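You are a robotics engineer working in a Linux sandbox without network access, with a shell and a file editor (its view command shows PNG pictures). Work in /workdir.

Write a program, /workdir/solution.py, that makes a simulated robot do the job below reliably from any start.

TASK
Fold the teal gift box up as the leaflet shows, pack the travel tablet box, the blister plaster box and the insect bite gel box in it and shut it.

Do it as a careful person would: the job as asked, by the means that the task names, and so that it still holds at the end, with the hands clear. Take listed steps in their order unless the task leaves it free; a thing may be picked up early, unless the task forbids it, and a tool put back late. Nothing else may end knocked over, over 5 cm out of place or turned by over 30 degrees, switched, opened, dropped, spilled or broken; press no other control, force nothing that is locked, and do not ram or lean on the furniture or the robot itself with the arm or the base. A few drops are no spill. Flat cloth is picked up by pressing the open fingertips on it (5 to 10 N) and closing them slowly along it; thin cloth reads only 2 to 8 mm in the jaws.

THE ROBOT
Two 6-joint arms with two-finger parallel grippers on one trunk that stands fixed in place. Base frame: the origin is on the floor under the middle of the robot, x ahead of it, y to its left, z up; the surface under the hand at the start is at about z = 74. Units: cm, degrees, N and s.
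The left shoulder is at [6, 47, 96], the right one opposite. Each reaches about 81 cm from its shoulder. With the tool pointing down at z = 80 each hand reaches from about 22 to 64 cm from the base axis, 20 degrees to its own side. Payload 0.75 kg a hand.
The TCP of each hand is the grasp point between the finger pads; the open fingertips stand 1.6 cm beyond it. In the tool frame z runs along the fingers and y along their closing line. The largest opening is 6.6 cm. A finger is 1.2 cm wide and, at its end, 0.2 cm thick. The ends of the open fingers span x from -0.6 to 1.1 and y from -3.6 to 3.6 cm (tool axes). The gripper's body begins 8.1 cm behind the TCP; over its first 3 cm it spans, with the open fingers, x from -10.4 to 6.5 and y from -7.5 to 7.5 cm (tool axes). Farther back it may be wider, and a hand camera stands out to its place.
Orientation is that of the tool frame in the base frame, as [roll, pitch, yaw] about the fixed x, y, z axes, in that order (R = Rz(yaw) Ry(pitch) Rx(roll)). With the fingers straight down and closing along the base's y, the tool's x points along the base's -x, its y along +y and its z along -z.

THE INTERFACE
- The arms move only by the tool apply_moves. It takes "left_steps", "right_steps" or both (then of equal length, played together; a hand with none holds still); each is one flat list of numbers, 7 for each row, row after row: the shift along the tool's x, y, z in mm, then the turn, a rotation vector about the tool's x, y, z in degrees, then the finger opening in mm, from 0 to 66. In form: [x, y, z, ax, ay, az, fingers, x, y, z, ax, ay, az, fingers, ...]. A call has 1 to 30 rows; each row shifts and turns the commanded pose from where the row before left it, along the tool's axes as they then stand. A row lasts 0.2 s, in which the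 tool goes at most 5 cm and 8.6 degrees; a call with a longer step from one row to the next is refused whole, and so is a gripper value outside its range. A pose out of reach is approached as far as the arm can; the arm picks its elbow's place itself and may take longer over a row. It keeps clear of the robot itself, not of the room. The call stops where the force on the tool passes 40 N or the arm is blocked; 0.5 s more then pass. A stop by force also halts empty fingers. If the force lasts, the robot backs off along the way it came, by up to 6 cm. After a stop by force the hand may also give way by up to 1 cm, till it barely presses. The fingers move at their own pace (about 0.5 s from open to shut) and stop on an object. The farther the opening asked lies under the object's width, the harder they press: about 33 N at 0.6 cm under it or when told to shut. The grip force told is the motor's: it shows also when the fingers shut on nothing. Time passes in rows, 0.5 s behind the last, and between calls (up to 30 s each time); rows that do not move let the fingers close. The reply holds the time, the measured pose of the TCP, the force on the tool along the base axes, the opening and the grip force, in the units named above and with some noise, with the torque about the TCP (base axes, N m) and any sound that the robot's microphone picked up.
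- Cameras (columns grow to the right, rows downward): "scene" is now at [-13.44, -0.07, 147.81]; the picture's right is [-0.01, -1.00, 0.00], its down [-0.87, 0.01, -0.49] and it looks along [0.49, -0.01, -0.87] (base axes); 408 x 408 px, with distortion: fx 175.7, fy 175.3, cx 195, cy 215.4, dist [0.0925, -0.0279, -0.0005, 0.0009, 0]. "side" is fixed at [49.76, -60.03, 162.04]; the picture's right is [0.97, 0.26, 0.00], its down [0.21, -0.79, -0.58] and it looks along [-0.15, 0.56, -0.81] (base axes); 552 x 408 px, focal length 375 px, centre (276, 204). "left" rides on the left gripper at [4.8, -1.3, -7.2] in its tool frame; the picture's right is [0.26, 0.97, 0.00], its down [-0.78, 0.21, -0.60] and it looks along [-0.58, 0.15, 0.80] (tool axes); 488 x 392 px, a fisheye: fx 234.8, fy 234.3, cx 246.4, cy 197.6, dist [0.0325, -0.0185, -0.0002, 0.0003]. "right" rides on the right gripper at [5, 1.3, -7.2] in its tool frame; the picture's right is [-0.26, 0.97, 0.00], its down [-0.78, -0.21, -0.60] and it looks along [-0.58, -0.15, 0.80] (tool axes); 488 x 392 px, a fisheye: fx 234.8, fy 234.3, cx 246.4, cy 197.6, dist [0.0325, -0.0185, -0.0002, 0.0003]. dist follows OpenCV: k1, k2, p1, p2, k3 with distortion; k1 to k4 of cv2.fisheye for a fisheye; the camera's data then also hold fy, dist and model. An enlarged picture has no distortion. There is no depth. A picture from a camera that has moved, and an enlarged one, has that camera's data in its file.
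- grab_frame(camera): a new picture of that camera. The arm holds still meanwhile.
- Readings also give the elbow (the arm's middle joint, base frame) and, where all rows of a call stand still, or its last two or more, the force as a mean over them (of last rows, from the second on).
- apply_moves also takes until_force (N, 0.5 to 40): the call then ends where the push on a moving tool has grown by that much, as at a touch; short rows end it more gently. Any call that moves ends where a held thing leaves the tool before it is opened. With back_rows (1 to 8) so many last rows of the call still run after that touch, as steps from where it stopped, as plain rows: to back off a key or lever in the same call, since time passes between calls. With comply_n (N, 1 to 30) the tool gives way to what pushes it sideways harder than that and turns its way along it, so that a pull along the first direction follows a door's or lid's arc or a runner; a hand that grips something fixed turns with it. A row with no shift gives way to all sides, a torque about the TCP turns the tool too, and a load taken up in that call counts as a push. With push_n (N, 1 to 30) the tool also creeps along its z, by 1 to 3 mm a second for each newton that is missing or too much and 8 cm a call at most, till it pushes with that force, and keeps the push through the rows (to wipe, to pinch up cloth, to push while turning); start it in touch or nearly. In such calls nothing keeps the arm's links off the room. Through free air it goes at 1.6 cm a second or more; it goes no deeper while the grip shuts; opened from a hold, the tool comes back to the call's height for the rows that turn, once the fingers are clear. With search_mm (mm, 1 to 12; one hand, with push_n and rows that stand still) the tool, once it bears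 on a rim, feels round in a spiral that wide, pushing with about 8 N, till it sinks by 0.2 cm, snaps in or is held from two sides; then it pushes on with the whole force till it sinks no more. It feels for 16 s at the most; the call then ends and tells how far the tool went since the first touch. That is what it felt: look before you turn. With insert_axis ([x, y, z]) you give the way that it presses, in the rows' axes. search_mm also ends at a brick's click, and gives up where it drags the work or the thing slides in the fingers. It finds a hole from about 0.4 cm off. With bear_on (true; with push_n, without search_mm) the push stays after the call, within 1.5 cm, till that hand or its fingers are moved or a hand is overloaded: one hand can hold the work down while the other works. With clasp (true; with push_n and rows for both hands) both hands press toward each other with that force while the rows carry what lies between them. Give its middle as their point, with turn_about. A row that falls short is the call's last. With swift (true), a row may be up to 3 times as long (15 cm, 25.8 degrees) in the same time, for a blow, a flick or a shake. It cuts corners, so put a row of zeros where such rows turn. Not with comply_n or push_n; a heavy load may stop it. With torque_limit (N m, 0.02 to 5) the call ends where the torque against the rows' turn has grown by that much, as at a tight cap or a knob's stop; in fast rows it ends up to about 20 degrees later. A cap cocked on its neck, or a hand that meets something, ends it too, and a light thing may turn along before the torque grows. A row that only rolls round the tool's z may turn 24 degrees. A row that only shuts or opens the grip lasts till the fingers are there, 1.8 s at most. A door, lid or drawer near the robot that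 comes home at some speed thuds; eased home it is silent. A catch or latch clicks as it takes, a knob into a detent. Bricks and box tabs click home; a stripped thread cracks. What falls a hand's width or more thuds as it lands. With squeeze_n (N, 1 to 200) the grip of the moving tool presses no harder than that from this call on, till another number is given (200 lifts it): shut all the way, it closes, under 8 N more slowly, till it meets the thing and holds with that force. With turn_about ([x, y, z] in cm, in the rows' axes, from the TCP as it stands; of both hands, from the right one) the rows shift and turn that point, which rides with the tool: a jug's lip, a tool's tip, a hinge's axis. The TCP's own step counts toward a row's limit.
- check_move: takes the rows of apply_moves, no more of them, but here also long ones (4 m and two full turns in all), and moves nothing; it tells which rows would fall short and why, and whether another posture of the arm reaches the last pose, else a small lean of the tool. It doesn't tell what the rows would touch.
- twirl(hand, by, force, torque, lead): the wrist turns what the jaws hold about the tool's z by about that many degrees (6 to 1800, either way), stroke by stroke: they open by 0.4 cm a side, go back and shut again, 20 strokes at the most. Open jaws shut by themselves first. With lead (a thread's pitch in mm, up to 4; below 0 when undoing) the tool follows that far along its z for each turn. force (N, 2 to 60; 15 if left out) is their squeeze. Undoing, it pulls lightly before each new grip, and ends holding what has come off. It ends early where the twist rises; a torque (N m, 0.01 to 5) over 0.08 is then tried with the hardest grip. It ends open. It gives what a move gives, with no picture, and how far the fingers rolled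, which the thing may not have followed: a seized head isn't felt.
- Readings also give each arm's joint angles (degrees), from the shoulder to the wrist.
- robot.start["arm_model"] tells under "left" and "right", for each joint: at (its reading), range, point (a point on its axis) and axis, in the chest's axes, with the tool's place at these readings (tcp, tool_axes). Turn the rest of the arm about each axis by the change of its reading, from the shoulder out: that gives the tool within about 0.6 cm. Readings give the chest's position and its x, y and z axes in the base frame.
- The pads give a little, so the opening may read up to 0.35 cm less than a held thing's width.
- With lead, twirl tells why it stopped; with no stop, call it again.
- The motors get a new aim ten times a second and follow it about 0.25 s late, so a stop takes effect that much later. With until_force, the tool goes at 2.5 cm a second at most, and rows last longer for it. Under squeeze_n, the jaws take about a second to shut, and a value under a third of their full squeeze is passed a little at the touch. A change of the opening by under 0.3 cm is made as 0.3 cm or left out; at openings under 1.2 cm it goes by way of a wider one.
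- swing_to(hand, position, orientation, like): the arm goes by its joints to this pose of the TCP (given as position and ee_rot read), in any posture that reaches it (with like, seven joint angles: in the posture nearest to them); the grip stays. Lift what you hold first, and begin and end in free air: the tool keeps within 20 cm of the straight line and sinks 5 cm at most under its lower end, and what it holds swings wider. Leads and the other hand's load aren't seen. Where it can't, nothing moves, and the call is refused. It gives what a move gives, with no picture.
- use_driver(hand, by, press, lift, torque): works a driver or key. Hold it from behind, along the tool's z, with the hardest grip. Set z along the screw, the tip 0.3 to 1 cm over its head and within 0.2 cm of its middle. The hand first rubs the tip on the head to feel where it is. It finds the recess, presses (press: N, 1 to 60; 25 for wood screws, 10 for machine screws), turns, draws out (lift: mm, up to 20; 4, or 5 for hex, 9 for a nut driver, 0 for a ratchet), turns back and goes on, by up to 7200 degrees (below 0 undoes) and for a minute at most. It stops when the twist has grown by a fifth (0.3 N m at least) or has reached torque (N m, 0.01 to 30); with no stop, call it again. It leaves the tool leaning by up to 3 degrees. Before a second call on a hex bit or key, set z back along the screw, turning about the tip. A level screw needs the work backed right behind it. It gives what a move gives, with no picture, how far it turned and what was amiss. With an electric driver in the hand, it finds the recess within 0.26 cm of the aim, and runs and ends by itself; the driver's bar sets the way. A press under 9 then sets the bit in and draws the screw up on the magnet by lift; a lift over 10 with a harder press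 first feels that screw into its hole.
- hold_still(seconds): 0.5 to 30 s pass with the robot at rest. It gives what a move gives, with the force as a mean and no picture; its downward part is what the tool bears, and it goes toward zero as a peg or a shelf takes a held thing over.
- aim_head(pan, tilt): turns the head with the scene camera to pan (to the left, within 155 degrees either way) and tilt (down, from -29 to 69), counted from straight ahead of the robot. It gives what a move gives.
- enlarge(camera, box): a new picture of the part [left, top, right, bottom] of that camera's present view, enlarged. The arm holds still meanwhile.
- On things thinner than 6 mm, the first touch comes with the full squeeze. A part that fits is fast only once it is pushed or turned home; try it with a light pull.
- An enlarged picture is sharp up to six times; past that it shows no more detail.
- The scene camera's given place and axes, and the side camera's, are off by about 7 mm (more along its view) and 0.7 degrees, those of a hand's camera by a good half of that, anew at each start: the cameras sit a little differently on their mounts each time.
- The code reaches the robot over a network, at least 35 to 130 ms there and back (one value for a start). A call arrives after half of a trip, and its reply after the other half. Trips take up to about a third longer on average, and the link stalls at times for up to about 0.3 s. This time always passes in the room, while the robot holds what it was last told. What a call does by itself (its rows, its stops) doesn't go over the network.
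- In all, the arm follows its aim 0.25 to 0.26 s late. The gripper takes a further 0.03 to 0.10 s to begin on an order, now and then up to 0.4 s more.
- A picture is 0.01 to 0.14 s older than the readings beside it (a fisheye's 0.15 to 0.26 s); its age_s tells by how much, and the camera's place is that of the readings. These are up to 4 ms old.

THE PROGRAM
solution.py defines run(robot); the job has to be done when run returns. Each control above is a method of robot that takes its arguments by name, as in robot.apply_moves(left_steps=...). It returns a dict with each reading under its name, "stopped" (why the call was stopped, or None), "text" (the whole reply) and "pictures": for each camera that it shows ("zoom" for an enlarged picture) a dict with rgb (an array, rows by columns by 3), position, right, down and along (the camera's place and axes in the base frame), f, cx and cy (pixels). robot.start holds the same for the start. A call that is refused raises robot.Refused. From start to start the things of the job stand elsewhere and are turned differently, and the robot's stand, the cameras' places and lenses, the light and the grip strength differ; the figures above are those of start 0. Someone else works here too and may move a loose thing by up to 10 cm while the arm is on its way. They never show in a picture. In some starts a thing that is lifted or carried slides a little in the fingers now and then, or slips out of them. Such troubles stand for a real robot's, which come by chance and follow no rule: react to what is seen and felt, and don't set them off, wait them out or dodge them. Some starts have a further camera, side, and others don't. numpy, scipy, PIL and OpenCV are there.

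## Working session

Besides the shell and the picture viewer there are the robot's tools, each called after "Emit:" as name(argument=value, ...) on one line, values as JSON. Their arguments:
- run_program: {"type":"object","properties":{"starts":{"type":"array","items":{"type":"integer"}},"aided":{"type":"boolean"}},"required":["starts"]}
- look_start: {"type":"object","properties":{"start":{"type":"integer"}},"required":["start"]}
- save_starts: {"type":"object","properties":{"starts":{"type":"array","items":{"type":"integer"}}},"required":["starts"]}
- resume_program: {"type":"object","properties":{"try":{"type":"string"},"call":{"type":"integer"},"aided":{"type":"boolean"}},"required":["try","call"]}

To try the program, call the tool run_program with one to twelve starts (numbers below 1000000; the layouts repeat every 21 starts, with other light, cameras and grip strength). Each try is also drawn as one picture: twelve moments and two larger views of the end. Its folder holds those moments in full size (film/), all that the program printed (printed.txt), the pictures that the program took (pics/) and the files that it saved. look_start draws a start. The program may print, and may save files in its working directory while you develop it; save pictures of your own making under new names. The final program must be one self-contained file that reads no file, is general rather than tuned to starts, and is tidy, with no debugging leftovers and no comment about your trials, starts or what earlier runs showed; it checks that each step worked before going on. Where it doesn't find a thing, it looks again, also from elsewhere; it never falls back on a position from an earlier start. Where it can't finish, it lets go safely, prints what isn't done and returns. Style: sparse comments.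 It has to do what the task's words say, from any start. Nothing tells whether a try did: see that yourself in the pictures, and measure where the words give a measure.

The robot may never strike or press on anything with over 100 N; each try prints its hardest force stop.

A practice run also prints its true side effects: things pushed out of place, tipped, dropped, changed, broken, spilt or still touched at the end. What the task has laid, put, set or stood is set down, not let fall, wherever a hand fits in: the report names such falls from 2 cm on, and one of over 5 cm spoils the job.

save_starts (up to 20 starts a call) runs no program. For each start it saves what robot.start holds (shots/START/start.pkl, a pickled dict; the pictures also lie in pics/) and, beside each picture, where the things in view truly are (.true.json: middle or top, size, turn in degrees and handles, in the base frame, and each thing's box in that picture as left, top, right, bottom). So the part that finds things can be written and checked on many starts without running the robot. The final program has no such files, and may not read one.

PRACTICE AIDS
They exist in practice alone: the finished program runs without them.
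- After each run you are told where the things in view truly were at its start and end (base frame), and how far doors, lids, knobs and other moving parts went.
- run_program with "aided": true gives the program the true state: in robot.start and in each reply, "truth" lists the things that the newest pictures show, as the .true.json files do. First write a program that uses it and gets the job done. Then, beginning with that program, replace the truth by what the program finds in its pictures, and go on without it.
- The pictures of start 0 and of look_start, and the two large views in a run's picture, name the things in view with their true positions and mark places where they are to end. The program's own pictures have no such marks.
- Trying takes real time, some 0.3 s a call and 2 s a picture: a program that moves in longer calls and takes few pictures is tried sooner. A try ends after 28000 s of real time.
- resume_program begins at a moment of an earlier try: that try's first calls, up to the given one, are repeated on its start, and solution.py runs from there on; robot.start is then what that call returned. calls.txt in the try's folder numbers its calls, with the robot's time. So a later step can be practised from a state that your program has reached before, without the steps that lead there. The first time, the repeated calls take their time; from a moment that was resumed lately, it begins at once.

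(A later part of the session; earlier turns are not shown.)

Emit:
run_program(starts=[1024,1029,1010,1015,1016,1017,1039,1040,1000,1005,1009,1035], aided=true)

```text
start 1024: the program ran to its end; ended at 1175 s after 584 calls; force stops 0; side effects: none; picture: runs/079_start1024/film.png
truly, at the start (base frame, cm): teal gift box middle [45.5, -2.2, 74.1], turned -179.0 degrees; travel tablet box middle [44.4, 32.6, 74.9], turned -141.0 degrees; teal gift box inside top [45.5, -2.3, 74.3], turned -179.0 degrees; blister plaster box middle [69.4, 16.2, 74.8], turned -66.0 degrees; insect bite gel box middle [60.0, -39.3, 75.0], turned -90.0 degrees; teal gift box right front ear middle [34.3, 7.9, 74.1], turned to -0.0 degrees (shut 90.0, open 0.0); teal gift box inner wall middle [45.2, 13.3, 74.1], turned to 0.0 degrees (shut 90.0, open 0.0); teal gift box wall top middle [45.3, 10.6, 74.1], turned to -0.0 degrees (shut 90.0, open 0.0); teal gift box front wall middle [45.3, 7.9, 74.1], turned to -0.0 degrees (shut 90.0, open 0.0); teal gift box right side middle [34.4, -2.4, 74.1], turned to -0.0 degrees (shut 90.0, open 0.0); teal gift box right back ear middle [34.6, -12.4, 74.1], turned to 0.0 degrees (shut 90.0, open 0.0); teal gift box right lid wing middle [35.8, -22.3, 74.1], turned to 0.0 degrees (shut 90.0, open 0.0); teal gift box back wall middle [45.7, -12.2, 74.1], turned to -0.0 degrees (shut 90.0, open 0.0); teal gift box lid middle [45.8, -21.8, 74.1], turned to 0.0 degrees (shut 90.0, open 0.0); teal gift box left front ear middle [56.4, 8.3, 74.1], turned to -0.0 degrees (shut 90.0, open 0.0); teal gift box lid flap middle [46.0, -30.9, 74.1], turned to 0.0 degrees (shut 90.0, open 0.0)
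truly, at the end (base frame, cm): teal gift box middle [43.4, 4.2, 74.1], turned 177.0 degrees; travel tablet box middle [39.8, 3.5, 75.2], turned 86.0 degrees; teal gift box inside top [43.4, 4.1, 74.3], turned 177.0 degrees; blister plaster box middle [47.0, 3.7, 75.1], turned -94.0 degrees; insect bite gel box middle [43.5, 4.3, 75.3], turned -94.0 degrees; face cream pot middle [52.7, 71.7, 110.9], turned -81.0 degrees; teal gift box wall top middle [43.8, 11.6, 78.9], turned to 92.1 degrees (shut 90.0, open 0.0); teal gift box right front ear middle [38.1, 11.9, 76.6], turned to 89.6 degrees (shut 90.0, open 0.0); teal gift box front wall middle [43.9, 11.9, 76.6], turned to 89.5 degrees (shut 90.0, open 0.0); teal gift box inner wall middle [43.8, 11.2, 76.6], turned to 88.3 degrees (shut 90.0, open 0.0); teal gift box lid flap middle [43.8, 10.8, 76.7], turned to 84.6 degrees (shut 90.0, open 0.0); teal gift box left front ear middle [49.6, 11.2, 76.6], turned to 89.6 degrees (shut 90.0, open 0.0); teal gift box right side middle [34.8, 4.7, 76.6], turned to 89.4 degrees (shut 90.0, open 0.0); teal gift box right lid wing middle [35.3, 4.3, 77.0], turned to 94.0 degrees (shut 90.0, open 0.0); teal gift box lid middle [43.4, 3.5, 78.8], turned to 93.7 degrees (shut 90.0, open 0.0)
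truly, parts that move: teal gift box right front ear turns from 90 (shut) to 0 (open) degrees: -0 at the start, -52.1 to 172 on the way, 89.6 at the end; teal gift box inner wall turns from 90 (shut) to 0 (open) degrees: 0 at the start, 0 to 109.9 on the way, 88.3 at the end; teal gift box wall top turns from 90 (shut) to 0 (open) degrees: -0 at the start, -0 to 98 on the way, 92.1 at the end; teal gift box front wall turns from 90 (shut) to 0 (open) degrees: -0 at the start, -0.1 to 90.6 on the way, 89.5 at the end; teal gift box right side turns from 90 (shut) to 0 (open) degrees: -0 at the start, -0 to 153.3 on the way, 89.4 at the end; teal gift box right back ear turns from 90 (shut) to 0 (open) degrees: 0 at the start, -52.1 to 163.6 on the way, 89.4 at the end; teal gift box right lid wing turns from 90 (shut) to 0 (open) degrees: 0 at the start, 0 to 172 on the way, 94 at the end; teal gift box back wall turns from 90 (shut) to 0 (open) degrees: -0 at the start, -0 to 90.5 on the way, 87.2 at the end
{'FW': 90, 'WT': 88, 'IW': 92, 'BW': 89, 'LID': 95, 'FL': 58, 's-': 90, 'e--': 90, 'e-+': 90, 'w-': 97, 's+': 90, 'e+-': 90, 'e++': 90, 'w+': 97} calls 584

start 1029: the program ran to its end; ended at 1183 s after 574 calls; force stops 0; side effects: none; picture: runs/079_start1029/film.png
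truly, at the start (base frame, cm): teal gift box middle [38.7, 1.0, 74.1], turned 152.0 degrees; travel tablet box middle [56.6, 23.7, 74.9], turned -24.0 degrees; teal gift box inside top [38.7, 0.9, 74.3], turned 152.0 degrees; blister plaster box middle [52.3, 39.0, 74.8], turned 78.0 degrees; insect bite gel box middle [39.5, -39.9, 75.0], turned -15.0 degrees; teal gift box right front ear middle [33.7, 15.2, 74.1], turned to -0.0 degrees (shut 90.0, open 0.0); teal gift box inner wall middle [46.0, 14.8, 74.1], turned to -0.0 degrees (shut 90.0, open 0.0); teal gift box wall top middle [44.7, 12.4, 74.1], turned to -0.0 degrees (shut 90.0, open 0.0); teal gift box front wall middle [43.4, 10.0, 74.1], turned to -0.0 degrees (shut 90.0, open 0.0); teal gift box right side middle [28.9, 6.2, 74.1], turned to 0.0 degrees (shut 90.0, open 0.0); teal gift box right lid wing middle [20.6, -11.9, 74.1], turned to 0.0 degrees (shut 90.0, open 0.0); teal gift box lid middle [29.6, -16.3, 74.1], turned to -0.0 degrees (shut 90.0, open 0.0); teal gift box back wall middle [34.1, -7.9, 74.1], turned to -0.0 degrees (shut 90.0, open 0.0); teal gift box right back ear middle [24.3, -2.7, 74.1], turned to 0.0 degrees (shut 90.0, open 0.0); teal gift box left front ear middle [53.3, 5.0, 74.1], turned to -0.0 degrees (shut 90.0, open 0.0); teal gift box lid flap middle [25.4, -24.4, 74.1], turned to 0.0 degrees (shut 90.0, open 0.0)
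truly, at the end (base frame, cm): teal gift box middle [42.1, 3.0, 74.1], turned 179.0 degrees; travel tablet box middle [37.4, 3.4, 75.2], turned -91.0 degrees; teal gift box inside top [42.0, 2.9, 74.3], turned 179.0 degrees; blister plaster box middle [46.9, 2.7, 75.1], turned -91.0 degrees; insect bite gel box middle [42.1, 3.1, 75.3], turned 89.0 degrees; teal gift box wall top middle [42.1, 10.4, 78.9], turned to 90.6 degrees (shut 90.0, open 0.0); teal gift box right front ear middle [36.4, 10.4, 76.6], turned to 89.6 degrees (shut 90.0, open 0.0); teal gift box front wall middle [42.1, 10.7, 76.6], turned to 89.4 degrees (shut 90.0, open 0.0); teal gift box inner wall middle [42.1, 10.0, 76.6], turned to 89.4 degrees (shut 90.0, open 0.0); teal gift box lid flap middle [42.1, 9.6, 77.0], turned to 86.1 degrees (shut 90.0, open 0.0); teal gift box left front ear middle [47.9, 10.3, 76.6], turned to 89.6 degrees (shut 90.0, open 0.0); face cream pot middle [42.7, 81.7, 110.9], turned -81.0 degrees; zinc capsule box middle [41.9, -84.1, 111.0], turned -90.0 degrees; teal gift box back wall middle [42.0, -4.7, 76.6], turned to 87.4 degrees (shut 90.0, open 0.0); teal gift box right back ear middle [36.0, -4.2, 76.6], turned to 89.4 degrees (shut 90.0, open 0.0); camomile tea box middle [42.5, -84.5, 84.0], turned -90.0 degrees
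truly, parts that move: teal gift box right front ear turns from 90 (shut) to 0 (open) degrees: -0 at the start, -35.6 to 165.5 on the way, 89.6 at the end; teal gift box inner wall turns from 90 (shut) to 0 (open) degrees: -0 at the start, -0 to 105.8 on the way, 89.4 at the end; teal gift box wall top turns from 90 (shut) to 0 (open) degrees: -0 at the start, -0 to 96.7 on the way, 90.6 at the end; teal gift box front wall turns from 90 (shut) to 0 (open) degrees: -0 at the start, -0.1 to 90.6 on the way, 89.4 at the end; teal gift box right side turns from 90 (shut) to 0 (open) degrees: 0 at the start, 0 to 148.9 on the way, 89.2 at the end; teal gift box right lid wing turns from 90 (shut) to 0 (open) degrees: 0 at the start, 0 to 172 on the way, 93.9 at the end; teal gift box lid turns from 90 (shut) to 0 (open) degrees: -0 at the start, -6.5 to 92.6 on the way, 92.6 at the end; teal gift box back wall turns from 90 (shut) to 0 (open) degrees: -0 at the start, -0 to 90.5 on the way, 87.4 at the end
{'FW': 90, 'WT': 88, 'IW': 92, 'BW': 88, 'LID': 96, 'FL': 64, 's-': 90, 'e--': 90, 'e-+': 90, 'w-': 97, 's+': 90, 'e+-': 90, 'e++': 90, 'w+': 97} calls 574

start 1010: the program ran to its end; ended at 1179 s after 564 calls; force stops 0; side effects: none; picture: runs/079_start1010/film.png
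truly, at the start (base frame, cm): teal gift box middle [46.1, -2.9, 74.1], turned -172.0 degrees; travel tablet box middle [46.4, 24.7, 74.9], turned -97.0 degrees; teal gift box inside top [46.1, -3.1, 74.3], turned -172.0 degrees; blister plaster box middle [56.5, 35.1, 74.8], turned 12.0 degrees; insect bite gel box middle [62.9, -39.7, 75.0], turned 103.0 degrees; teal gift box right back ear middle [36.5, -14.4, 74.1], turned to 0.0 degrees (shut 90.0, open 0.0); teal gift box right side middle [35.1, -4.4, 74.1], turned to 0.0 degrees (shut 90.0, open 0.0); teal gift box inner wall middle [43.9, 12.4, 74.1], turned to 0.0 degrees (shut 90.0, open 0.0); teal gift box wall top middle [44.3, 9.8, 74.1], turned to -0.0 degrees (shut 90.0, open 0.0); teal gift box back wall middle [47.4, -12.9, 74.1], turned to -0.0 degrees (shut 90.0, open 0.0); teal gift box right lid wing middle [38.9, -24.0, 74.1], turned to 0.0 degrees (shut 90.0, open 0.0); teal gift box front wall middle [44.7, 7.1, 74.1], turned to -0.0 degrees (shut 90.0, open 0.0); teal gift box right front ear middle [33.7, 5.7, 74.1], turned to -0.0 degrees (shut 90.0, open 0.0); teal gift box left front ear middle [55.6, 8.8, 74.1], turned to -0.0 degrees (shut 90.0, open 0.0); teal gift box lid middle [48.8, -22.4, 74.1], turned to 0.0 degrees (shut 90.0, open 0.0); teal gift box left back ear middle [58.4, -11.3, 74.1], turned to 0.0 degrees (shut 90.0, open 0.0)
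truly, at the end (base frame, cm): teal gift box middle [41.6, 3.0, 74.1], turned 177.0 degrees; travel tablet box middle [36.8, 2.8, 75.2], turned -93.0 degrees; teal gift box inside top [41.5, 2.9, 74.3], turned 177.0 degrees; blister plaster box middle [46.3, 2.4, 75.1], turned -94.0 degrees; insect bite gel box middle [41.5, 2.9, 75.3], turned -93.0 degrees; teal gift box wall top middle [41.9, 10.4, 78.9], turned to 92.2 degrees (shut 90.0, open 0.0); face cream pot middle [47.7, 76.7, 110.9], turned -81.0 degrees; teal gift box right front ear middle [36.2, 10.6, 76.5], turned to 89.6 degrees (shut 90.0, open 0.0); teal gift box front wall middle [41.9, 10.7, 76.6], turned to 89.5 degrees (shut 90.0, open 0.0); teal gift box inner wall middle [41.9, 10.1, 76.6], turned to 88.3 degrees (shut 90.0, open 0.0); teal gift box lid flap middle [41.9, 9.6, 77.0], turned to 85.4 degrees (shut 90.0, open 0.0); teal gift box left front ear middle [47.5, 10.1, 76.5], turned to 89.6 degrees (shut 90.0, open 0.0); teal gift box back wall middle [41.2, -4.7, 76.6], turned to 87.4 degrees (shut 90.0, open 0.0); teal gift box right back ear middle [35.3, -4.0, 76.5], turned to 89.5 degrees (shut 90.0, open 0.0); teal gift box right side middle [33.0, 3.4, 76.6], turned to 91.5 degrees (shut 90.0, open 0.0); teal gift box right lid wing middle [33.5, 3.0, 77.1], turned to 94.7 degrees (shut 90.0, open 0.0)
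truly, parts that move: teal gift box right back ear turns from 90 (shut) to 0 (open) degrees: 0 at the start, -74.1 to 168.9 on the way, 89.5 at the end; teal gift box right side turns from 90 (shut) to 0 (open) degrees: 0 at the start, 0 to 159.7 on the way, 91.5 at the end; teal gift box inner wall turns from 90 (shut) to 0 (open) degrees: 0 at the start, 0 to 108.5 on the way, 88.3 at the end; teal gift box wall top turns from 90 (shut) to 0 (open) degrees: -0 at the start, -0.1 to 98.1 on the way, 92.2 at the end; teal gift box back wall turns from 90 (shut) to 0 (open) degrees: -0 at the start, -0 to 90.6 on the way, 87.4 at the end; teal gift box right lid wing turns from 90 (shut) to 0 (open) degrees: 0 at the start, 0 to 172 on the way, 94.7 at the end; teal gift box front wall turns from 90 (shut) to 0 (open) degrees: -0 at the start, -0.1 to 90.5 on the way, 89.5 at the end; teal gift box right front ear turns from 90 (shut) to 0 (open) degrees: -0 at the start, -74.2 to 166.3 on the way, 89.6 at the end
{'FW': 90, 'WT': 88, 'IW': 92, 'BW': 88, 'LID': 96, 'FL': 59, 's-': 90, 'e--': 90, 'e-+': 90, 'w-': 97, 's+': 90, 'e+-': 90, 'e++': 90, 'w+': 97} calls 564

start 1015: the program ran to its end; ended at 1233 s after 615 calls; force stops 0; side effects: none; picture: runs/079_start1015/film.png
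truly, at the start (base frame, cm): teal gift box middle [47.1, -2.2, 74.1], turned 172.0 degrees; travel tablet box middle [47.0, 28.6, 74.9], turned 33.0 degrees; teal gift box inside top [47.1, -2.4, 74.3], turned 172.0 degrees; blister plaster box middle [63.7, 27.2, 74.8], turned 64.0 degrees; insect bite gel box middle [69.9, -42.5, 75.0], turned 100.0 degrees; teal gift box right front ear middle [37.7, 9.5, 74.1], turned to -0.0 degrees (shut 90.0, open 0.0); teal gift box right side middle [36.2, -0.6, 74.1], turned to -0.0 degrees (shut 90.0, open 0.0); teal gift box right back ear middle [34.8, -10.6, 74.1], turned to 0.0 degrees (shut 90.0, open 0.0); teal gift box front wall middle [48.6, 7.8, 74.1], turned to -0.0 degrees (shut 90.0, open 0.0); teal gift box wall top middle [49.0, 10.5, 74.1], turned to -0.0 degrees (shut 90.0, open 0.0); teal gift box inner wall middle [49.3, 13.2, 74.1], turned to 0.0 degrees (shut 90.0, open 0.0); teal gift box right lid wing middle [34.4, -20.5, 74.1], turned to 0.0 degrees (shut 90.0, open 0.0); teal gift box back wall middle [45.7, -12.2, 74.1], turned to -0.0 degrees (shut 90.0, open 0.0); teal gift box lid middle [44.4, -21.6, 74.1], turned to -0.0 degrees (shut 90.0, open 0.0); teal gift box left front ear middle [59.5, 6.4, 74.1], turned to -0.0 degrees (shut 90.0, open 0.0); teal gift box left side middle [58.1, -3.8, 74.1], turned to 0.0 degrees (shut 90.0, open 0.0)
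truly, at the end (base frame, cm): teal gift box middle [43.6, 3.9, 74.1], turned 178.0 degrees; travel tablet box middle [38.6, 3.9, 75.2], turned -94.0 degrees; teal gift box inside top [43.6, 3.7, 74.3], turned 178.0 degrees; blister plaster box middle [47.9, 3.5, 75.1], turned -92.0 degrees; insect bite gel box middle [43.2, 3.7, 75.3], turned -92.0 degrees; face cream pot middle [52.7, 71.7, 110.9], turned -81.0 degrees; teal gift box wall top middle [43.9, 11.3, 78.9], turned to 91.0 degrees (shut 90.0, open 0.0); teal gift box right front ear middle [38.1, 11.4, 76.6], turned to 89.6 degrees (shut 90.0, open 0.0); teal gift box front wall middle [43.9, 11.6, 76.6], turned to 89.4 degrees (shut 90.0, open 0.0); teal gift box inner wall middle [43.9, 10.9, 76.6], turned to 88.4 degrees (shut 90.0, open 0.0); teal gift box lid flap middle [43.8, 10.4, 77.0], turned to 86.6 degrees (shut 90.0, open 0.0); teal gift box left front ear middle [49.6, 11.1, 76.6], turned to 89.6 degrees (shut 90.0, open 0.0); teal gift box right side middle [35.0, 4.2, 76.6], turned to 89.3 degrees (shut 90.0, open 0.0); teal gift box right lid wing middle [35.6, 3.8, 77.1], turned to 94.0 degrees (shut 90.0, open 0.0); teal gift box lid middle [43.6, 3.2, 78.9], turned to 92.7 degrees (shut 90.0, open 0.0); teal gift box back wall middle [43.4, -3.9, 76.6], turned to 87.4 degrees (shut 90.0, open 0.0)
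truly, parts that move: teal gift box right front ear turns from 90 (shut) to 0 (open) degrees: -0 at the start, -49.2 to 172 on the way, 89.6 at the end; teal gift box right side turns from 90 (shut) to 0 (open) degrees: -0 at the start, -0 to 152.5 on the way, 89.3 at the end; teal gift box right back ear turns from 90 (shut) to 0 (open) degrees: 0 at the start, -49.2 to 160.5 on the way, 89.4 at the end; teal gift box front wall turns from 90 (shut) to 0 (open) degrees: -0 at the start, -0.1 to 90.5 on the way, 89.4 at the end; teal gift box wall top turns from 90 (shut) to 0 (open) degrees: -0 at the start, -0 to 96.7 on the way, 91 at the end; teal gift box inner wall turns from 90 (shut) to 0 (open) degrees: 0 at the start, 0 to 107.2 on the way, 88.4 at the end; teal gift box right lid wing turns from 90 (shut) to 0 (open) degrees: 0 at the start, 0 to 172 on the way, 94 at the end; teal gift box back wall turns from 90 (shut) to 0 (open) degrees: -0 at the start, -0 to 90.5 on the way, 87.4 at the end
{'FW': 90, 'WT': 88, 'IW': 92, 'BW': 89, 'LID': 97, 'FL': 57, 's-': 90, 'e--': 90, 'e-+': 90, 'w-': 97, 's+': 90, 'e+-': 90, 'e++': 90, 'w+': 97} calls 615

start 1016: the program ran to its end; ended at 1258 s after 604 calls; force stops 0; side effects: none; picture: runs/079_start1016/film.png
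truly, at the start (base frame, cm): teal gift box middle [41.1, 15.3, 74.1], turned -174.0 degrees; travel tablet box middle [52.0, 39.9, 74.9], turned 135.0 degrees; teal gift box inside top [41.1, 15.1, 74.3], turned -174.0 degrees; blister plaster box middle [45.3, 52.2, 74.8], turned -141.0 degrees; insect bite gel box middle [39.3, -27.1, 75.0], turned -64.0 degrees; teal gift box right back ear middle [31.2, 4.2, 74.1], turned to 0.0 degrees (shut 90.0, open 0.0); teal gift box right lid wing middle [33.2, -5.6, 74.1], turned to 0.0 degrees (shut 90.0, open 0.0); teal gift box right side middle [30.1, 14.1, 74.1], turned to 0.0 degrees (shut 90.0, open 0.0); teal gift box back wall middle [42.2, 5.3, 74.1], turned to -0.0 degrees (shut 90.0, open 0.0); teal gift box lid middle [43.2, -4.2, 74.1], turned to 0.0 degrees (shut 90.0, open 0.0); teal gift box right front ear middle [29.1, 24.3, 74.1], turned to -0.0 degrees (shut 90.0, open 0.0); teal gift box inner wall middle [39.5, 30.7, 74.1], turned to 0.0 degrees (shut 90.0, open 0.0); teal gift box wall top middle [39.8, 28.0, 74.1], turned to -0.0 degrees (shut 90.0, open 0.0); teal gift box front wall middle [40.1, 25.3, 74.1], turned to -0.0 degrees (shut 90.0, open 0.0); teal gift box lid flap middle [44.1, -13.3, 74.1], turned to 0.0 degrees (shut 90.0, open 0.0); teal gift box left back ear middle [53.2, 6.4, 74.1], turned to 0.0 degrees (shut 90.0, open 0.0)
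truly, at the end (base frame, cm): teal gift box middle [42.0, 3.7, 74.1], turned 178.0 degrees; travel tablet box middle [38.3, 3.2, 75.2], turned 86.0 degrees; teal gift box inside top [42.0, 3.6, 74.3], turned 178.0 degrees; blister plaster box middle [45.6, 2.6, 75.1], turned 88.0 degrees; insect bite gel box middle [41.8, 3.4, 75.3], turned -94.0 degrees; camomile tea box middle [42.5, -74.5, 84.0], turned -90.0 degrees; camomile tea box middle [49.8, -74.5, 84.0], turned -90.0 degrees; teal gift box wall top middle [42.2, 11.1, 79.0], turned to 89.4 degrees (shut 90.0, open 0.0); teal gift box right front ear middle [36.4, 11.3, 76.6], turned to 89.6 degrees (shut 90.0, open 0.0); teal gift box front wall middle [42.2, 11.4, 76.6], turned to 89.4 degrees (shut 90.0, open 0.0); teal gift box inner wall middle [42.2, 10.7, 76.6], turned to 90.1 degrees (shut 90.0, open 0.0); teal gift box lid flap middle [42.2, 10.3, 77.0], turned to 86.7 degrees (shut 90.0, open 0.0); teal gift box left front ear middle [47.9, 10.9, 76.6], turned to 89.6 degrees (shut 90.0, open 0.0); teal gift box back wall middle [41.7, -4.0, 76.6], turned to 87.4 degrees (shut 90.0, open 0.0); teal gift box right back ear middle [35.7, -3.4, 76.6], turned to 89.4 degrees (shut 90.0, open 0.0); teal gift box right side middle [33.3, 4.0, 76.6], turned to 89.2 degrees (shut 90.0, open 0.0)
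truly, parts that move: teal gift box right back ear turns from 90 (shut) to 0 (open) degrees: 0 at the start, -28 to 164.1 on the way, 89.4 at the end; teal gift box right lid wing turns from 90 (shut) to 0 (open) degrees: 0 at the start, 0 to 172 on the way, 94.5 at the end; teal gift box right side turns from 90 (shut) to 0 (open) degrees: 0 at the start, 0 to 147 on the way, 89.2 at the end; teal gift box back wall turns from 90 (shut) to 0 (open) degrees: -0 at the start, -0 to 90.5 on the way, 87.4 at the end; teal gift box lid turns from 90 (shut) to 0 (open) degrees: 0 at the start, -4.5 to 92.6 on the way, 92.6 at the end; teal gift box right front ear turns from 90 (shut) to 0 (open) degrees: -0 at the start, -28 to 171.8 on the way, 89.6 at the end; teal gift box inner wall turns from 90 (shut) to 0 (open) degrees: 0 at the start, 0 to 108.9 on the way, 90.1 at the end; teal gift box wall top turns from 90 (shut) to 0 (open) degrees: -0 at the start, -0 to 97.6 on the way, 89.4 at the end
{'FW': 90, 'WT': 88, 'IW': 92, 'BW': 88, 'LID': 99, 'FL': 57, 's-': 90, 'e--': 90, 'e-+': 90, 'w-': 97, 's+': 90, 'e+-': 90, 'e++': 90, 'w+': 97} calls 604

start 1017: the program ran to its end; ended at 1266 s after 626 calls; force stops 0; side effects: none; picture: runs/079_start1017/film.png
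truly, at the start (base frame, cm): teal gift box middle [44.6, -1.8, 74.1], turned 170.0 degrees; travel tablet box middle [43.4, 26.3, 74.9], turned 157.0 degrees; teal gift box inside top [44.6, -2.0, 74.3], turned 170.0 degrees; blister plaster box middle [58.4, 19.7, 74.8], turned 138.0 degrees; insect bite gel box middle [65.8, -37.4, 75.0], turned -162.0 degrees; teal gift box lid middle [41.1, -21.1, 74.1], turned to -0.0 degrees (shut 90.0, open 0.0); teal gift box right lid wing middle [31.2, -19.6, 74.1], turned to 0.0 degrees (shut 90.0, open 0.0); teal gift box right front ear middle [35.6, 10.2, 74.1], turned to -0.0 degrees (shut 90.0, open 0.0); teal gift box back wall middle [42.8, -11.7, 74.1], turned to -0.0 degrees (shut 90.0, open 0.0); teal gift box right back ear middle [31.9, -9.7, 74.1], turned to 0.0 degrees (shut 90.0, open 0.0); teal gift box lid flap middle [39.4, -30.1, 74.1], turned to 0.0 degrees (shut 90.0, open 0.0); teal gift box right side middle [33.7, 0.2, 74.1], turned to 0.0 degrees (shut 90.0, open 0.0); teal gift box left lid wing middle [50.9, -23.2, 74.1], turned to 0.0 degrees (shut 90.0, open 0.0); teal gift box front wall middle [46.4, 8.1, 74.1], turned to -0.0 degrees (shut 90.0, open 0.0); teal gift box wall top middle [46.9, 10.8, 74.1], turned to -0.0 degrees (shut 90.0, open 0.0); teal gift box inner wall middle [47.4, 13.4, 74.1], turned to 0.0 degrees (shut 90.0, open 0.0)
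truly, at the end (base frame, cm): teal gift box middle [41.8, 3.1, 74.1], turned 177.0 degrees; travel tablet box middle [37.8, 3.0, 75.2], turned 76.0 degrees; teal gift box inside top [41.8, 2.9, 74.3], turned 177.0 degrees; blister plaster box middle [45.5, 2.3, 75.1], turned 83.0 degrees; insect bite gel box middle [41.9, 3.0, 75.3], turned -97.0 degrees; face cream pot middle [47.7, 66.7, 110.9], turned -81.0 degrees; teal gift box wall top middle [42.2, 10.4, 78.9], turned to 91.9 degrees (shut 90.0, open 0.0); teal gift box right front ear middle [36.5, 10.7, 76.6], turned to 89.6 degrees (shut 90.0, open 0.0); teal gift box front wall middle [42.2, 10.7, 76.6], turned to 89.5 degrees (shut 90.0, open 0.0); teal gift box inner wall middle [42.2, 10.1, 76.6], turned to 88.7 degrees (shut 90.0, open 0.0); teal gift box lid flap middle [42.2, 9.6, 77.0], turned to 85.4 degrees (shut 90.0, open 0.0); teal gift box left front ear middle [48.0, 10.1, 76.6], turned to 89.6 degrees (shut 90.0, open 0.0); teal gift box right side middle [33.2, 3.5, 76.6], turned to 89.4 degrees (shut 90.0, open 0.0); teal gift box right lid wing middle [33.8, 3.1, 77.1], turned to 94.8 degrees (shut 90.0, open 0.0); teal gift box back wall middle [41.4, -4.7, 76.6], turned to 87.4 degrees (shut 90.0, open 0.0); teal gift box lid middle [41.8, 2.3, 78.9], turned to 92.8 degrees (shut 90.0, open 0.0)
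truly, parts that move: teal gift box lid turns from 90 (shut) to 0 (open) degrees: -0 at the start, -9 to 92.8 on the way, 92.8 at the end; teal gift box right lid wing turns from 90 (shut) to 0 (open) degrees: 0 at the start, 0 to 172 on the way, 94.8 at the end; teal gift box right front ear turns from 90 (shut) to 0 (open) degrees: -0 at the start, -71.4 to 162.8 on the way, 89.6 at the end; teal gift box back wall turns from 90 (shut) to 0 (open) degrees: -0 at the start, -0 to 90.6 on the way, 87.4 at the end; teal gift box right back ear turns from 90 (shut) to 0 (open) degrees: 0 at the start, -71.4 to 169.8 on the way, 89.4 at the end; teal gift box lid flap turns from 90 (shut) to 0 (open) degrees: 0 at the start, -22.9 to 103.9 on the way, 85.4 at the end; teal gift box right side turns from 90 (shut) to 0 (open) degrees: 0 at the start, 0 to 158.9 on the way, 89.4 at the end; teal gift box left lid wing turns from 90 (shut) to 0 (open) degrees: 0 at the start, 0 to 172 on the way, 94 at the end
{'FW': 90, 'WT': 88, 'IW': 92, 'BW': 89, 'LID': 96, 'FL': 59, 's-': 90, 'e--': 90, 'e-+': 90, 'w-': 97, 's+': 90, 'e+-': 90, 'e++': 90, 'w+': 97} calls 626

start 1039: the program ran to its end; ended at 1285 s after 634 calls; force stops 0; side effects: none; picture: runs/079_start1039/film.png
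truly, at the start (base frame, cm): teal gift box middle [48.0, -17.0, 74.1], turned -4.0 degrees; travel tablet box middle [30.6, 6.5, 74.9], turned -72.0 degrees; teal gift box inside top [48.0, -16.9, 74.3], turned -4.0 degrees; blister plaster box middle [54.8, 25.5, 74.8], turned -36.0 degrees; insect bite gel box middle [42.1, -48.4, 75.0], turned -82.0 degrees; teal gift box left lid wing middle [39.3, 3.5, 74.1], turned to 0.0 degrees (shut 90.0, open 0.0); teal gift box left front ear middle [36.3, -26.5, 74.1], turned to -0.0 degrees (shut 90.0, open 0.0); teal gift box lid flap middle [49.9, 11.6, 74.1], turned to 0.0 degrees (shut 90.0, open 0.0); teal gift box inner wall middle [47.0, -32.5, 74.1], turned to 0.0 degrees (shut 90.0, open 0.0); teal gift box wall top middle [47.2, -29.8, 74.1], turned to -0.0 degrees (shut 90.0, open 0.0); teal gift box front wall middle [47.3, -27.1, 74.1], turned to -0.0 degrees (shut 90.0, open 0.0); teal gift box lid middle [49.3, 2.5, 74.1], turned to 0.0 degrees (shut 90.0, open 0.0); teal gift box left back ear middle [37.7, -6.3, 74.1], turned to 0.0 degrees (shut 90.0, open 0.0); teal gift box left side middle [37.0, -16.3, 74.1], turned to 0.0 degrees (shut 90.0, open 0.0); teal gift box back wall middle [48.7, -7.0, 74.1], turned to -0.0 degrees (shut 90.0, open 0.0); teal gift box right lid wing middle [59.4, 2.2, 74.1], turned to 0.0 degrees (shut 90.0, open 0.0)
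truly, at the end (base frame, cm): teal gift box middle [42.1, -3.5, 74.1], turned 3.0 degrees; travel tablet box middle [37.3, -3.4, 75.2], turned -87.0 degrees; teal gift box inside top [42.0, -3.4, 74.3], turned 3.0 degrees; blister plaster box middle [46.3, -2.6, 75.1], turned -79.0 degrees; insect bite gel box middle [41.9, -2.6, 75.3], turned 94.0 degrees; face cream pot middle [42.7, 76.7, 110.9], turned -81.0 degrees; teal gift box wall top middle [42.4, -10.9, 78.9], turned to 90.8 degrees (shut 90.0, open 0.0); teal gift box left front ear middle [36.7, -11.1, 76.6], turned to 89.6 degrees (shut 90.0, open 0.0); teal gift box front wall middle [42.4, -11.2, 76.6], turned to 89.4 degrees (shut 90.0, open 0.0); teal gift box inner wall middle [42.4, -10.5, 76.6], turned to 88.7 degrees (shut 90.0, open 0.0); teal gift box lid flap middle [42.4, -10.1, 77.0], turned to 86.5 degrees (shut 90.0, open 0.0); teal gift box right front ear middle [48.2, -10.6, 76.6], turned to 89.6 degrees (shut 90.0, open 0.0); teal gift box back wall middle [41.7, 4.2, 76.6], turned to 87.4 degrees (shut 90.0, open 0.0); teal gift box left back ear middle [35.7, 3.5, 76.6], turned to 89.4 degrees (shut 90.0, open 0.0); teal gift box left side middle [33.4, -4.0, 76.6], turned to 89.3 degrees (shut 90.0, open 0.0); teal gift box left lid wing middle [34.0, -3.5, 77.1], turned to 94.1 degrees (shut 90.0, open 0.0)
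truly, parts that move: teal gift box left lid wing turns from 90 (shut) to 0 (open) degrees: 0 at the start, 0 to 172 on the way, 94.1 at the end; teal gift box left front ear turns from 90 (shut) to 0 (open) degrees: -0 at the start, -27.9 to 172 on the way, 89.6 at the end; teal gift box lid flap turns from 90 (shut) to 0 (open) degrees: 0 at the start, -22.4 to 103.4 on the way, 86.5 at the end; teal gift box inner wall turns from 90 (shut) to 0 (open) degrees: 0 at the start, 0 to 109.8 on the way, 88.7 at the end; teal gift box wall top turns from 90 (shut) to 0 (open) degrees: -0 at the start, -0.1 to 98 on the way, 90.8 at the end; teal gift box front wall turns from 90 (shut) to 0 (open) degrees: -0 at the start, -0.1 to 90.5 on the way, 89.4 at the end; teal gift box lid turns from 90 (shut) to 0 (open) degrees: 0 at the start, -9.2 to 92.7 on the way, 92.7 at the end; teal gift box left back ear turns from 90 (shut) to 0 (open) degrees: 0 at the start, -27.9 to 163.2 on the way, 89.4 at the end
{'FW': 90, 'WT': 88, 'IW': 92, 'BW': 89, 'LID': 96, 'FL': 58, 's-': 90, 'e--': 90, 'e-+': 90, 'w-': 97, 's+': 90, 'e+-': 90, 'e++': 90, 'w+': 97} calls 634

start 1040: the program ran to its end; ended at 1236 s after 621 calls; force stops 5, the hardest at 49 N; side effects: none; picture: runs/079_start1040/film.png
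truly, at the start (base frame, cm): teal gift box middle [44.7, 2.2, 74.1], turned 150.0 degrees; travel tablet box middle [41.5, 29.5, 74.9], turned -120.0 degrees; teal gift box inside top [44.6, 2.1, 74.3], turned 150.0 degrees; blister plaster box middle [56.2, 25.4, 74.8], turned 54.0 degrees; insect bite gel box middle [48.9, -33.2, 75.0], turned 56.0 degrees; teal gift box right front ear middle [40.2, 16.6, 74.1], turned to -0.0 degrees (shut 90.0, open 0.0); teal gift box right side middle [35.1, 7.7, 74.1], turned to 0.0 degrees (shut 90.0, open 0.0); teal gift box right lid wing middle [26.0, -10.1, 74.1], turned to 0.0 degrees (shut 90.0, open 0.0); teal gift box right back ear middle [30.1, -1.0, 74.1], turned to 0.0 degrees (shut 90.0, open 0.0); teal gift box lid middle [34.9, -14.8, 74.1], turned to -0.0 degrees (shut 90.0, open 0.0); teal gift box front wall middle [49.7, 11.0, 74.1], turned to -0.0 degrees (shut 90.0, open 0.0); teal gift box wall top middle [51.1, 13.3, 74.1], turned to -0.0 degrees (shut 90.0, open 0.0); teal gift box back wall middle [39.7, -6.5, 74.1], turned to -0.0 degrees (shut 90.0, open 0.0); teal gift box inner wall middle [52.4, 15.7, 74.1], turned to -0.0 degrees (shut 90.0, open 0.0); teal gift box lid flap middle [30.4, -22.7, 74.1], turned to 0.0 degrees (shut 90.0, open 0.0); teal gift box left lid wing middle [43.4, -20.1, 74.1], turned to 0.0 degrees (shut 90.0, open 0.0)
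truly, at the end (base frame, cm): teal gift box middle [46.6, -1.4, 74.2], turned 177.0 degrees; travel tablet box middle [41.5, -2.1, 75.2], turned 87.0 degrees; teal gift box inside top [46.6, -1.6, 74.3], turned 177.0 degrees; blister plaster box middle [51.3, -1.6, 75.2], turned -94.0 degrees; insect bite gel box middle [46.4, -1.3, 75.3], turned 87.0 degrees; face cream pot middle [47.7, 76.7, 110.9], turned -81.0 degrees; teal gift box right back ear middle [40.3, -8.4, 76.5], turned to 89.3 degrees (shut 90.0, open 0.0); teal gift box back wall middle [46.2, -9.2, 76.6], turned to 85.9 degrees (shut 90.0, open 0.0); teal gift box right front ear middle [41.3, 6.2, 76.5], turned to 89.6 degrees (shut 90.0, open 0.0); teal gift box wall top middle [47.0, 5.9, 78.9], turned to 95.1 degrees (shut 90.0, open 0.0); teal gift box lid flap middle [46.9, 4.9, 80.8], turned to 89.1 degrees (shut 90.0, open 0.0); teal gift box left back ear middle [52.2, -9.0, 76.6], turned to 89.3 degrees (shut 90.0, open 0.0); teal gift box front wall middle [47.0, 6.3, 76.6], turned to 89.4 degrees (shut 90.0, open 0.0); teal gift box inner wall middle [47.0, 5.6, 76.5], turned to 85.1 degrees (shut 90.0, open 0.0)
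truly, parts that move: teal gift box right front ear turns from 90 (shut) to 0 (open) degrees: -0 at the start, -73.4 to 162.4 on the way, 89.6 at the end; teal gift box right side turns from 90 (shut) to 0 (open) degrees: 0 at the start, 0 to 159.4 on the way, 90.3 at the end; teal gift box right lid wing turns from 90 (shut) to 0 (open) degrees: 0 at the start, 0 to 172 on the way, 93.6 at the end; teal gift box right back ear turns from 90 (shut) to 0 (open) degrees: 0 at the start, -73.3 to 167.9 on the way, 89.3 at the end; teal gift box lid turns from 90 (shut) to 0 (open) degrees: -0 at the start, -8.9 to 79.2 on the way, 79 at the end; teal gift box front wall turns from 90 (shut) to 0 (open) degrees: -0 at the start, -0.1 to 90.6 on the way, 89.4 at the end; teal gift box wall top turns from 90 (shut) to 0 (open) degrees: -0 at the start, -0 to 98.1 on the way, 95.1 at the end; teal gift box back wall turns from 90 (shut) to 0 (open) degrees: -0 at the start, -0 to 90.5 on the way, 85.9 at the end
shut <run_path>.Failed: shutting the lid
{'FW': 90, 'WT': 88, 'IW': 92, 'BW': 87, 'LID': 79, 'FL': 100, 's-': 90, 'e--': 90, 'e-+': 90, 'w-': 97, 's+': 90, 'e+-': 90, 'e++': 90, 'w+': 97} calls 621

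start 1000: the program ran to its end; ended at 1232 s after 620 calls; force stops 0; side effects: none; picture: runs/079_start1000/film.png
truly, at the start (base frame, cm): teal gift box middle [37.7, 20.9, 74.1], turned 162.0 degrees; travel tablet box middle [40.9, 53.3, 74.9], turned -116.0 degrees; teal gift box inside top [37.7, 20.8, 74.3], turned 162.0 degrees; blister plaster box middle [54.4, 43.7, 74.8], turned -75.0 degrees; insect bite gel box middle [42.6, -26.7, 75.0], turned -46.0 degrees; teal gift box lid middle [31.7, 2.2, 74.1], turned to -0.0 degrees (shut 90.0, open 0.0); teal gift box right lid wing middle [22.1, 5.0, 74.1], turned to 0.0 degrees (shut 90.0, open 0.0); teal gift box back wall middle [34.7, 11.3, 74.1], turned to -0.0 degrees (shut 90.0, open 0.0); teal gift box right back ear middle [24.1, 14.8, 74.1], turned to 0.0 degrees (shut 90.0, open 0.0); teal gift box lid flap middle [29.0, -6.4, 74.1], turned to 0.0 degrees (shut 90.0, open 0.0); teal gift box left lid wing middle [41.2, -1.1, 74.1], turned to 0.0 degrees (shut 90.0, open 0.0); teal gift box left back ear middle [45.2, 8.0, 74.1], turned to 0.0 degrees (shut 90.0, open 0.0); teal gift box right side middle [27.2, 24.3, 74.1], turned to -0.0 degrees (shut 90.0, open 0.0); teal gift box inner wall middle [42.4, 35.7, 74.1], turned to -0.0 degrees (shut 90.0, open 0.0); teal gift box right front ear middle [30.3, 34.1, 74.1], turned to -0.0 degrees (shut 90.0, open 0.0); teal gift box wall top middle [41.6, 33.1, 74.1], turned to -0.0 degrees (shut 90.0, open 0.0)
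truly, at the end (base frame, cm): teal gift box middle [40.6, 2.9, 74.1], turned 180.0 degrees; travel tablet box middle [37.6, 2.3, 75.2], turned 89.0 degrees; teal gift box inside top [40.6, 2.7, 74.3], turned 180.0 degrees; blister plaster box middle [44.8, 2.4, 75.1], turned -92.0 degrees; insect bite gel box middle [41.1, 2.4, 75.3], turned 89.0 degrees; camomile tea box middle [42.5, -74.5, 84.0], turned -90.0 degrees; camomile tea box middle [49.8, -74.5, 84.0], turned -90.0 degrees; teal gift box wall top middle [40.6, 10.3, 79.0], turned to 90.0 degrees (shut 90.0, open 0.0); teal gift box right front ear middle [34.8, 10.3, 76.6], turned to 89.6 degrees (shut 90.0, open 0.0); teal gift box front wall middle [40.6, 10.6, 76.6], turned to 89.4 degrees (shut 90.0, open 0.0); teal gift box inner wall middle [40.6, 9.9, 76.6], turned to 89.4 degrees (shut 90.0, open 0.0); teal gift box lid flap middle [40.6, 9.4, 77.0], turned to 86.7 degrees (shut 90.0, open 0.0); teal gift box left front ear middle [46.3, 10.2, 76.6], turned to 89.6 degrees (shut 90.0, open 0.0); teal gift box back wall middle [40.5, -4.9, 76.6], turned to 87.4 degrees (shut 90.0, open 0.0); teal gift box right back ear middle [34.6, -4.4, 76.6], turned to 89.4 degrees (shut 90.0, open 0.0); teal gift box lid middle [40.6, 2.2, 78.9], turned to 92.7 degrees (shut 90.0, open 0.0)
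truly, parts that move: teal gift box lid turns from 90 (shut) to 0 (open) degrees: -0 at the start, -2.7 to 92.7 on the way, 92.7 at the end; teal gift box right lid wing turns from 90 (shut) to 0 (open) degrees: 0 at the start, 0 to 172 on the way, 93.7 at the end; teal gift box back wall turns from 90 (shut) to 0 (open) degrees: -0 at the start, -0 to 90.6 on the way, 87.4 at the end; teal gift box right back ear turns from 90 (shut) to 0 (open) degrees: 0 at the start, -28.9 to 164.4 on the way, 89.4 at the end; teal gift box lid flap turns from 90 (shut) to 0 (open) degrees: 0 at the start, -27.9 to 104.8 on the way, 86.7 at the end; teal gift box left lid wing turns from 90 (shut) to 0 (open) degrees: 0 at the start, -0.4 to 172 on the way, 94.2 at the end; teal gift box left back ear turns from 90 (shut) to 0 (open) degrees: 0 at the start, -63.3 to 171.3 on the way, 89.4 at the end; teal gift box right side turns from 90 (shut) to 0 (open) degrees: -0 at the start, -0 to 147.2 on the way, 89.2 at the end
{'FW': 90, 'WT': 88, 'IW': 92, 'BW': 88, 'LID': 98, 'FL': 59, 's-': 90, 'e--': 90, 'e-+': 90, 'w-': 97, 's+': 90, 'e+-': 90, 'e++': 90, 'w+': 97} calls 620

start 1005: the program ran to its end; ended at 1213 s after 590 calls; force stops 0; side effects: none; picture: runs/079_start1005/film.png
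truly, at the start (base frame, cm): teal gift box middle [48.9, 2.5, 74.1], turned 162.0 degrees; travel tablet box middle [44.8, 34.1, 74.9], turned 46.0 degrees; teal gift box inside top [48.8, 2.3, 74.3], turned 162.0 degrees; blister plaster box middle [40.8, 21.6, 74.8], turned 18.0 degrees; insect bite gel box middle [52.7, -42.9, 75.0], turned -141.0 degrees; teal gift box lid middle [42.7, -16.2, 74.1], turned to 0.0 degrees (shut 90.0, open 0.0); teal gift box right lid wing middle [33.1, -13.3, 74.1], turned to 0.0 degrees (shut 90.0, open 0.0); teal gift box lid flap middle [39.9, -24.8, 74.1], turned to 0.0 degrees (shut 90.0, open 0.0); teal gift box back wall middle [45.7, -7.1, 74.1], turned to -0.0 degrees (shut 90.0, open 0.0); teal gift box left lid wing middle [52.2, -19.6, 74.1], turned to 0.0 degrees (shut 90.0, open 0.0); teal gift box right back ear middle [35.3, -3.6, 74.1], turned to 0.0 degrees (shut 90.0, open 0.0); teal gift box left back ear middle [56.2, -10.5, 74.1], turned to 0.0 degrees (shut 90.0, open 0.0); teal gift box right front ear middle [41.6, 15.7, 74.1], turned to -0.0 degrees (shut 90.0, open 0.0); teal gift box right side middle [38.4, 5.9, 74.1], turned to 0.0 degrees (shut 90.0, open 0.0); teal gift box front wall middle [52.0, 12.0, 74.1], turned to -0.0 degrees (shut 90.0, open 0.0); teal gift box wall top middle [52.9, 14.6, 74.1], turned to -0.0 degrees (shut 90.0, open 0.0)
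truly, at the end (base frame, cm): teal gift box middle [42.5, 3.6, 74.1], turned 176.0 degrees; travel tablet box middle [38.7, 3.4, 75.2], turned -96.0 degrees; teal gift box inside top [42.5, 3.5, 74.3], turned 176.0 degrees; blister plaster box middle [45.9, 2.8, 75.1], turned -96.0 degrees; insect bite gel box middle [42.3, 3.5, 75.3], turned -96.0 degrees; teal gift box wall top middle [43.1, 11.0, 78.9], turned to 91.1 degrees (shut 90.0, open 0.0); teal gift box right front ear middle [37.3, 11.4, 76.6], turned to 89.6 degrees (shut 90.0, open 0.0); teal gift box front wall middle [43.1, 11.3, 76.6], turned to 89.5 degrees (shut 90.0, open 0.0); teal gift box inner wall middle [43.0, 10.6, 76.6], turned to 89.4 degrees (shut 90.0, open 0.0); teal gift box lid flap middle [43.0, 10.2, 77.0], turned to 85.5 degrees (shut 90.0, open 0.0); teal gift box left front ear middle [48.8, 10.5, 76.6], turned to 89.6 degrees (shut 90.0, open 0.0); teal gift box right side middle [33.9, 4.3, 76.6], turned to 89.3 degrees (shut 90.0, open 0.0); teal gift box right lid wing middle [34.4, 3.8, 77.1], turned to 94.0 degrees (shut 90.0, open 0.0); teal gift box back wall middle [41.9, -4.1, 76.6], turned to 87.4 degrees (shut 90.0, open 0.0); teal gift box lid middle [42.5, 2.9, 78.9], turned to 92.7 degrees (shut 90.0, open 0.0); teal gift box right back ear middle [36.0, -3.2, 76.6], turned to 89.4 degrees (shut 90.0, open 0.0)
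truly, parts that move: teal gift box lid turns from 90 (shut) to 0 (open) degrees: 0 at the start, -11.6 to 92.7 on the way, 92.7 at the end; teal gift box right lid wing turns from 90 (shut) to 0 (open) degrees: 0 at the start, 0 to 172 on the way, 94 at the end; teal gift box lid flap turns from 90 (shut) to 0 (open) degrees: 0 at the start, -22.4 to 104.3 on the way, 85.5 at the end; teal gift box back wall turns from 90 (shut) to 0 (open) degrees: -0 at the start, -0 to 90.5 on the way, 87.4 at the end; teal gift box left lid wing turns from 90 (shut) to 0 (open) degrees: 0 at the start, -0.2 to 172 on the way, 94.4 at the end; teal gift box right back ear turns from 90 (shut) to 0 (open) degrees: 0 at the start, -33.3 to 162.7 on the way, 89.4 at the end; teal gift box left back ear turns from 90 (shut) to 0 (open) degrees: 0 at the start, -65.1 to 165.8 on the way, 89.4 at the end; teal gift box right front ear turns from 90 (shut) to 0 (open) degrees: -0 at the start, -33.4 to 169 on the way, 89.6 at the end
{'FW': 90, 'WT': 88, 'IW': 92, 'BW': 88, 'LID': 98, 'FL': 54, 's-': 90, 'e--': 90, 'e-+': 90, 'w-': 97, 's+': 90, 'e+-': 90, 'e++': 90, 'w+': 97} calls 590

start 1009: the program ran to its end; ended at 1187 s after 582 calls; force stops 0; side effects: none; picture: runs/079_start1009/film.png
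truly, at the start (base frame, cm): teal gift box middle [42.4, 13.4, 74.1], turned 159.0 degrees; travel tablet box middle [35.6, 54.2, 74.9], turned 132.0 degrees; teal gift box inside top [42.4, 13.2, 74.3], turned 159.0 degrees; blister plaster box middle [57.5, 41.5, 74.8], turned 110.0 degrees; insect bite gel box middle [49.1, -31.0, 75.0], turned -4.0 degrees; teal gift box inner wall middle [48.1, 27.8, 74.1], turned to 0.0 degrees (shut 90.0, open 0.0); teal gift box wall top middle [47.1, 25.3, 74.1], turned to -0.0 degrees (shut 90.0, open 0.0); teal gift box right front ear middle [35.8, 26.9, 74.1], turned to -0.0 degrees (shut 90.0, open 0.0); teal gift box front wall middle [46.1, 22.8, 74.1], turned to -0.0 degrees (shut 90.0, open 0.0); teal gift box right lid wing middle [25.8, -1.5, 74.1], turned to 0.0 degrees (shut 90.0, open 0.0); teal gift box lid middle [35.3, -4.9, 74.1], turned to -0.0 degrees (shut 90.0, open 0.0); teal gift box right back ear middle [28.5, 8.1, 74.1], turned to 0.0 degrees (shut 90.0, open 0.0); teal gift box back wall middle [38.7, 4.0, 74.1], turned to -0.0 degrees (shut 90.0, open 0.0); teal gift box left front ear middle [56.4, 18.9, 74.1], turned to -0.0 degrees (shut 90.0, open 0.0); teal gift box lid flap middle [32.0, -13.4, 74.1], turned to 0.0 degrees (shut 90.0, open 0.0); teal gift box right side middle [32.1, 17.4, 74.1], turned to 0.0 degrees (shut 90.0, open 0.0)
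truly, at the end (base frame, cm): teal gift box middle [41.6, 4.9, 74.1], turned 180.0 degrees; travel tablet box middle [38.1, 4.0, 75.2], turned 88.0 degrees; teal gift box inside top [41.6, 4.7, 74.3], turned 180.0 degrees; blister plaster box middle [45.4, 4.7, 75.1], turned 88.0 degrees; insect bite gel box middle [41.7, 4.7, 75.3], turned 88.0 degrees; camomile tea box middle [42.5, -74.5, 84.0], turned -90.0 degrees; teal gift box wall top middle [41.7, 12.2, 79.0], turned to 90.2 degrees (shut 90.0, open 0.0); camomile tea box middle [49.8, -74.5, 84.0], turned -90.0 degrees; teal gift box right front ear middle [35.9, 12.2, 76.6], turned to 89.6 degrees (shut 90.0, open 0.0); teal gift box front wall middle [41.7, 12.5, 76.6], turned to 89.5 degrees (shut 90.0, open 0.0); teal gift box inner wall middle [41.7, 11.9, 76.6], turned to 90.3 degrees (shut 90.0, open 0.0); teal gift box lid flap middle [41.7, 11.4, 77.0], turned to 85.6 degrees (shut 90.0, open 0.0); teal gift box left front ear middle [47.4, 12.2, 76.6], turned to 89.6 degrees (shut 90.0, open 0.0); teal gift box lid middle [41.6, 4.2, 78.9], turned to 92.6 degrees (shut 90.0, open 0.0); teal gift box right side middle [33.0, 4.9, 76.6], turned to 89.2 degrees (shut 90.0, open 0.0); teal gift box right lid wing middle [33.6, 4.5, 77.1], turned to 94.4 degrees (shut 90.0, open 0.0)
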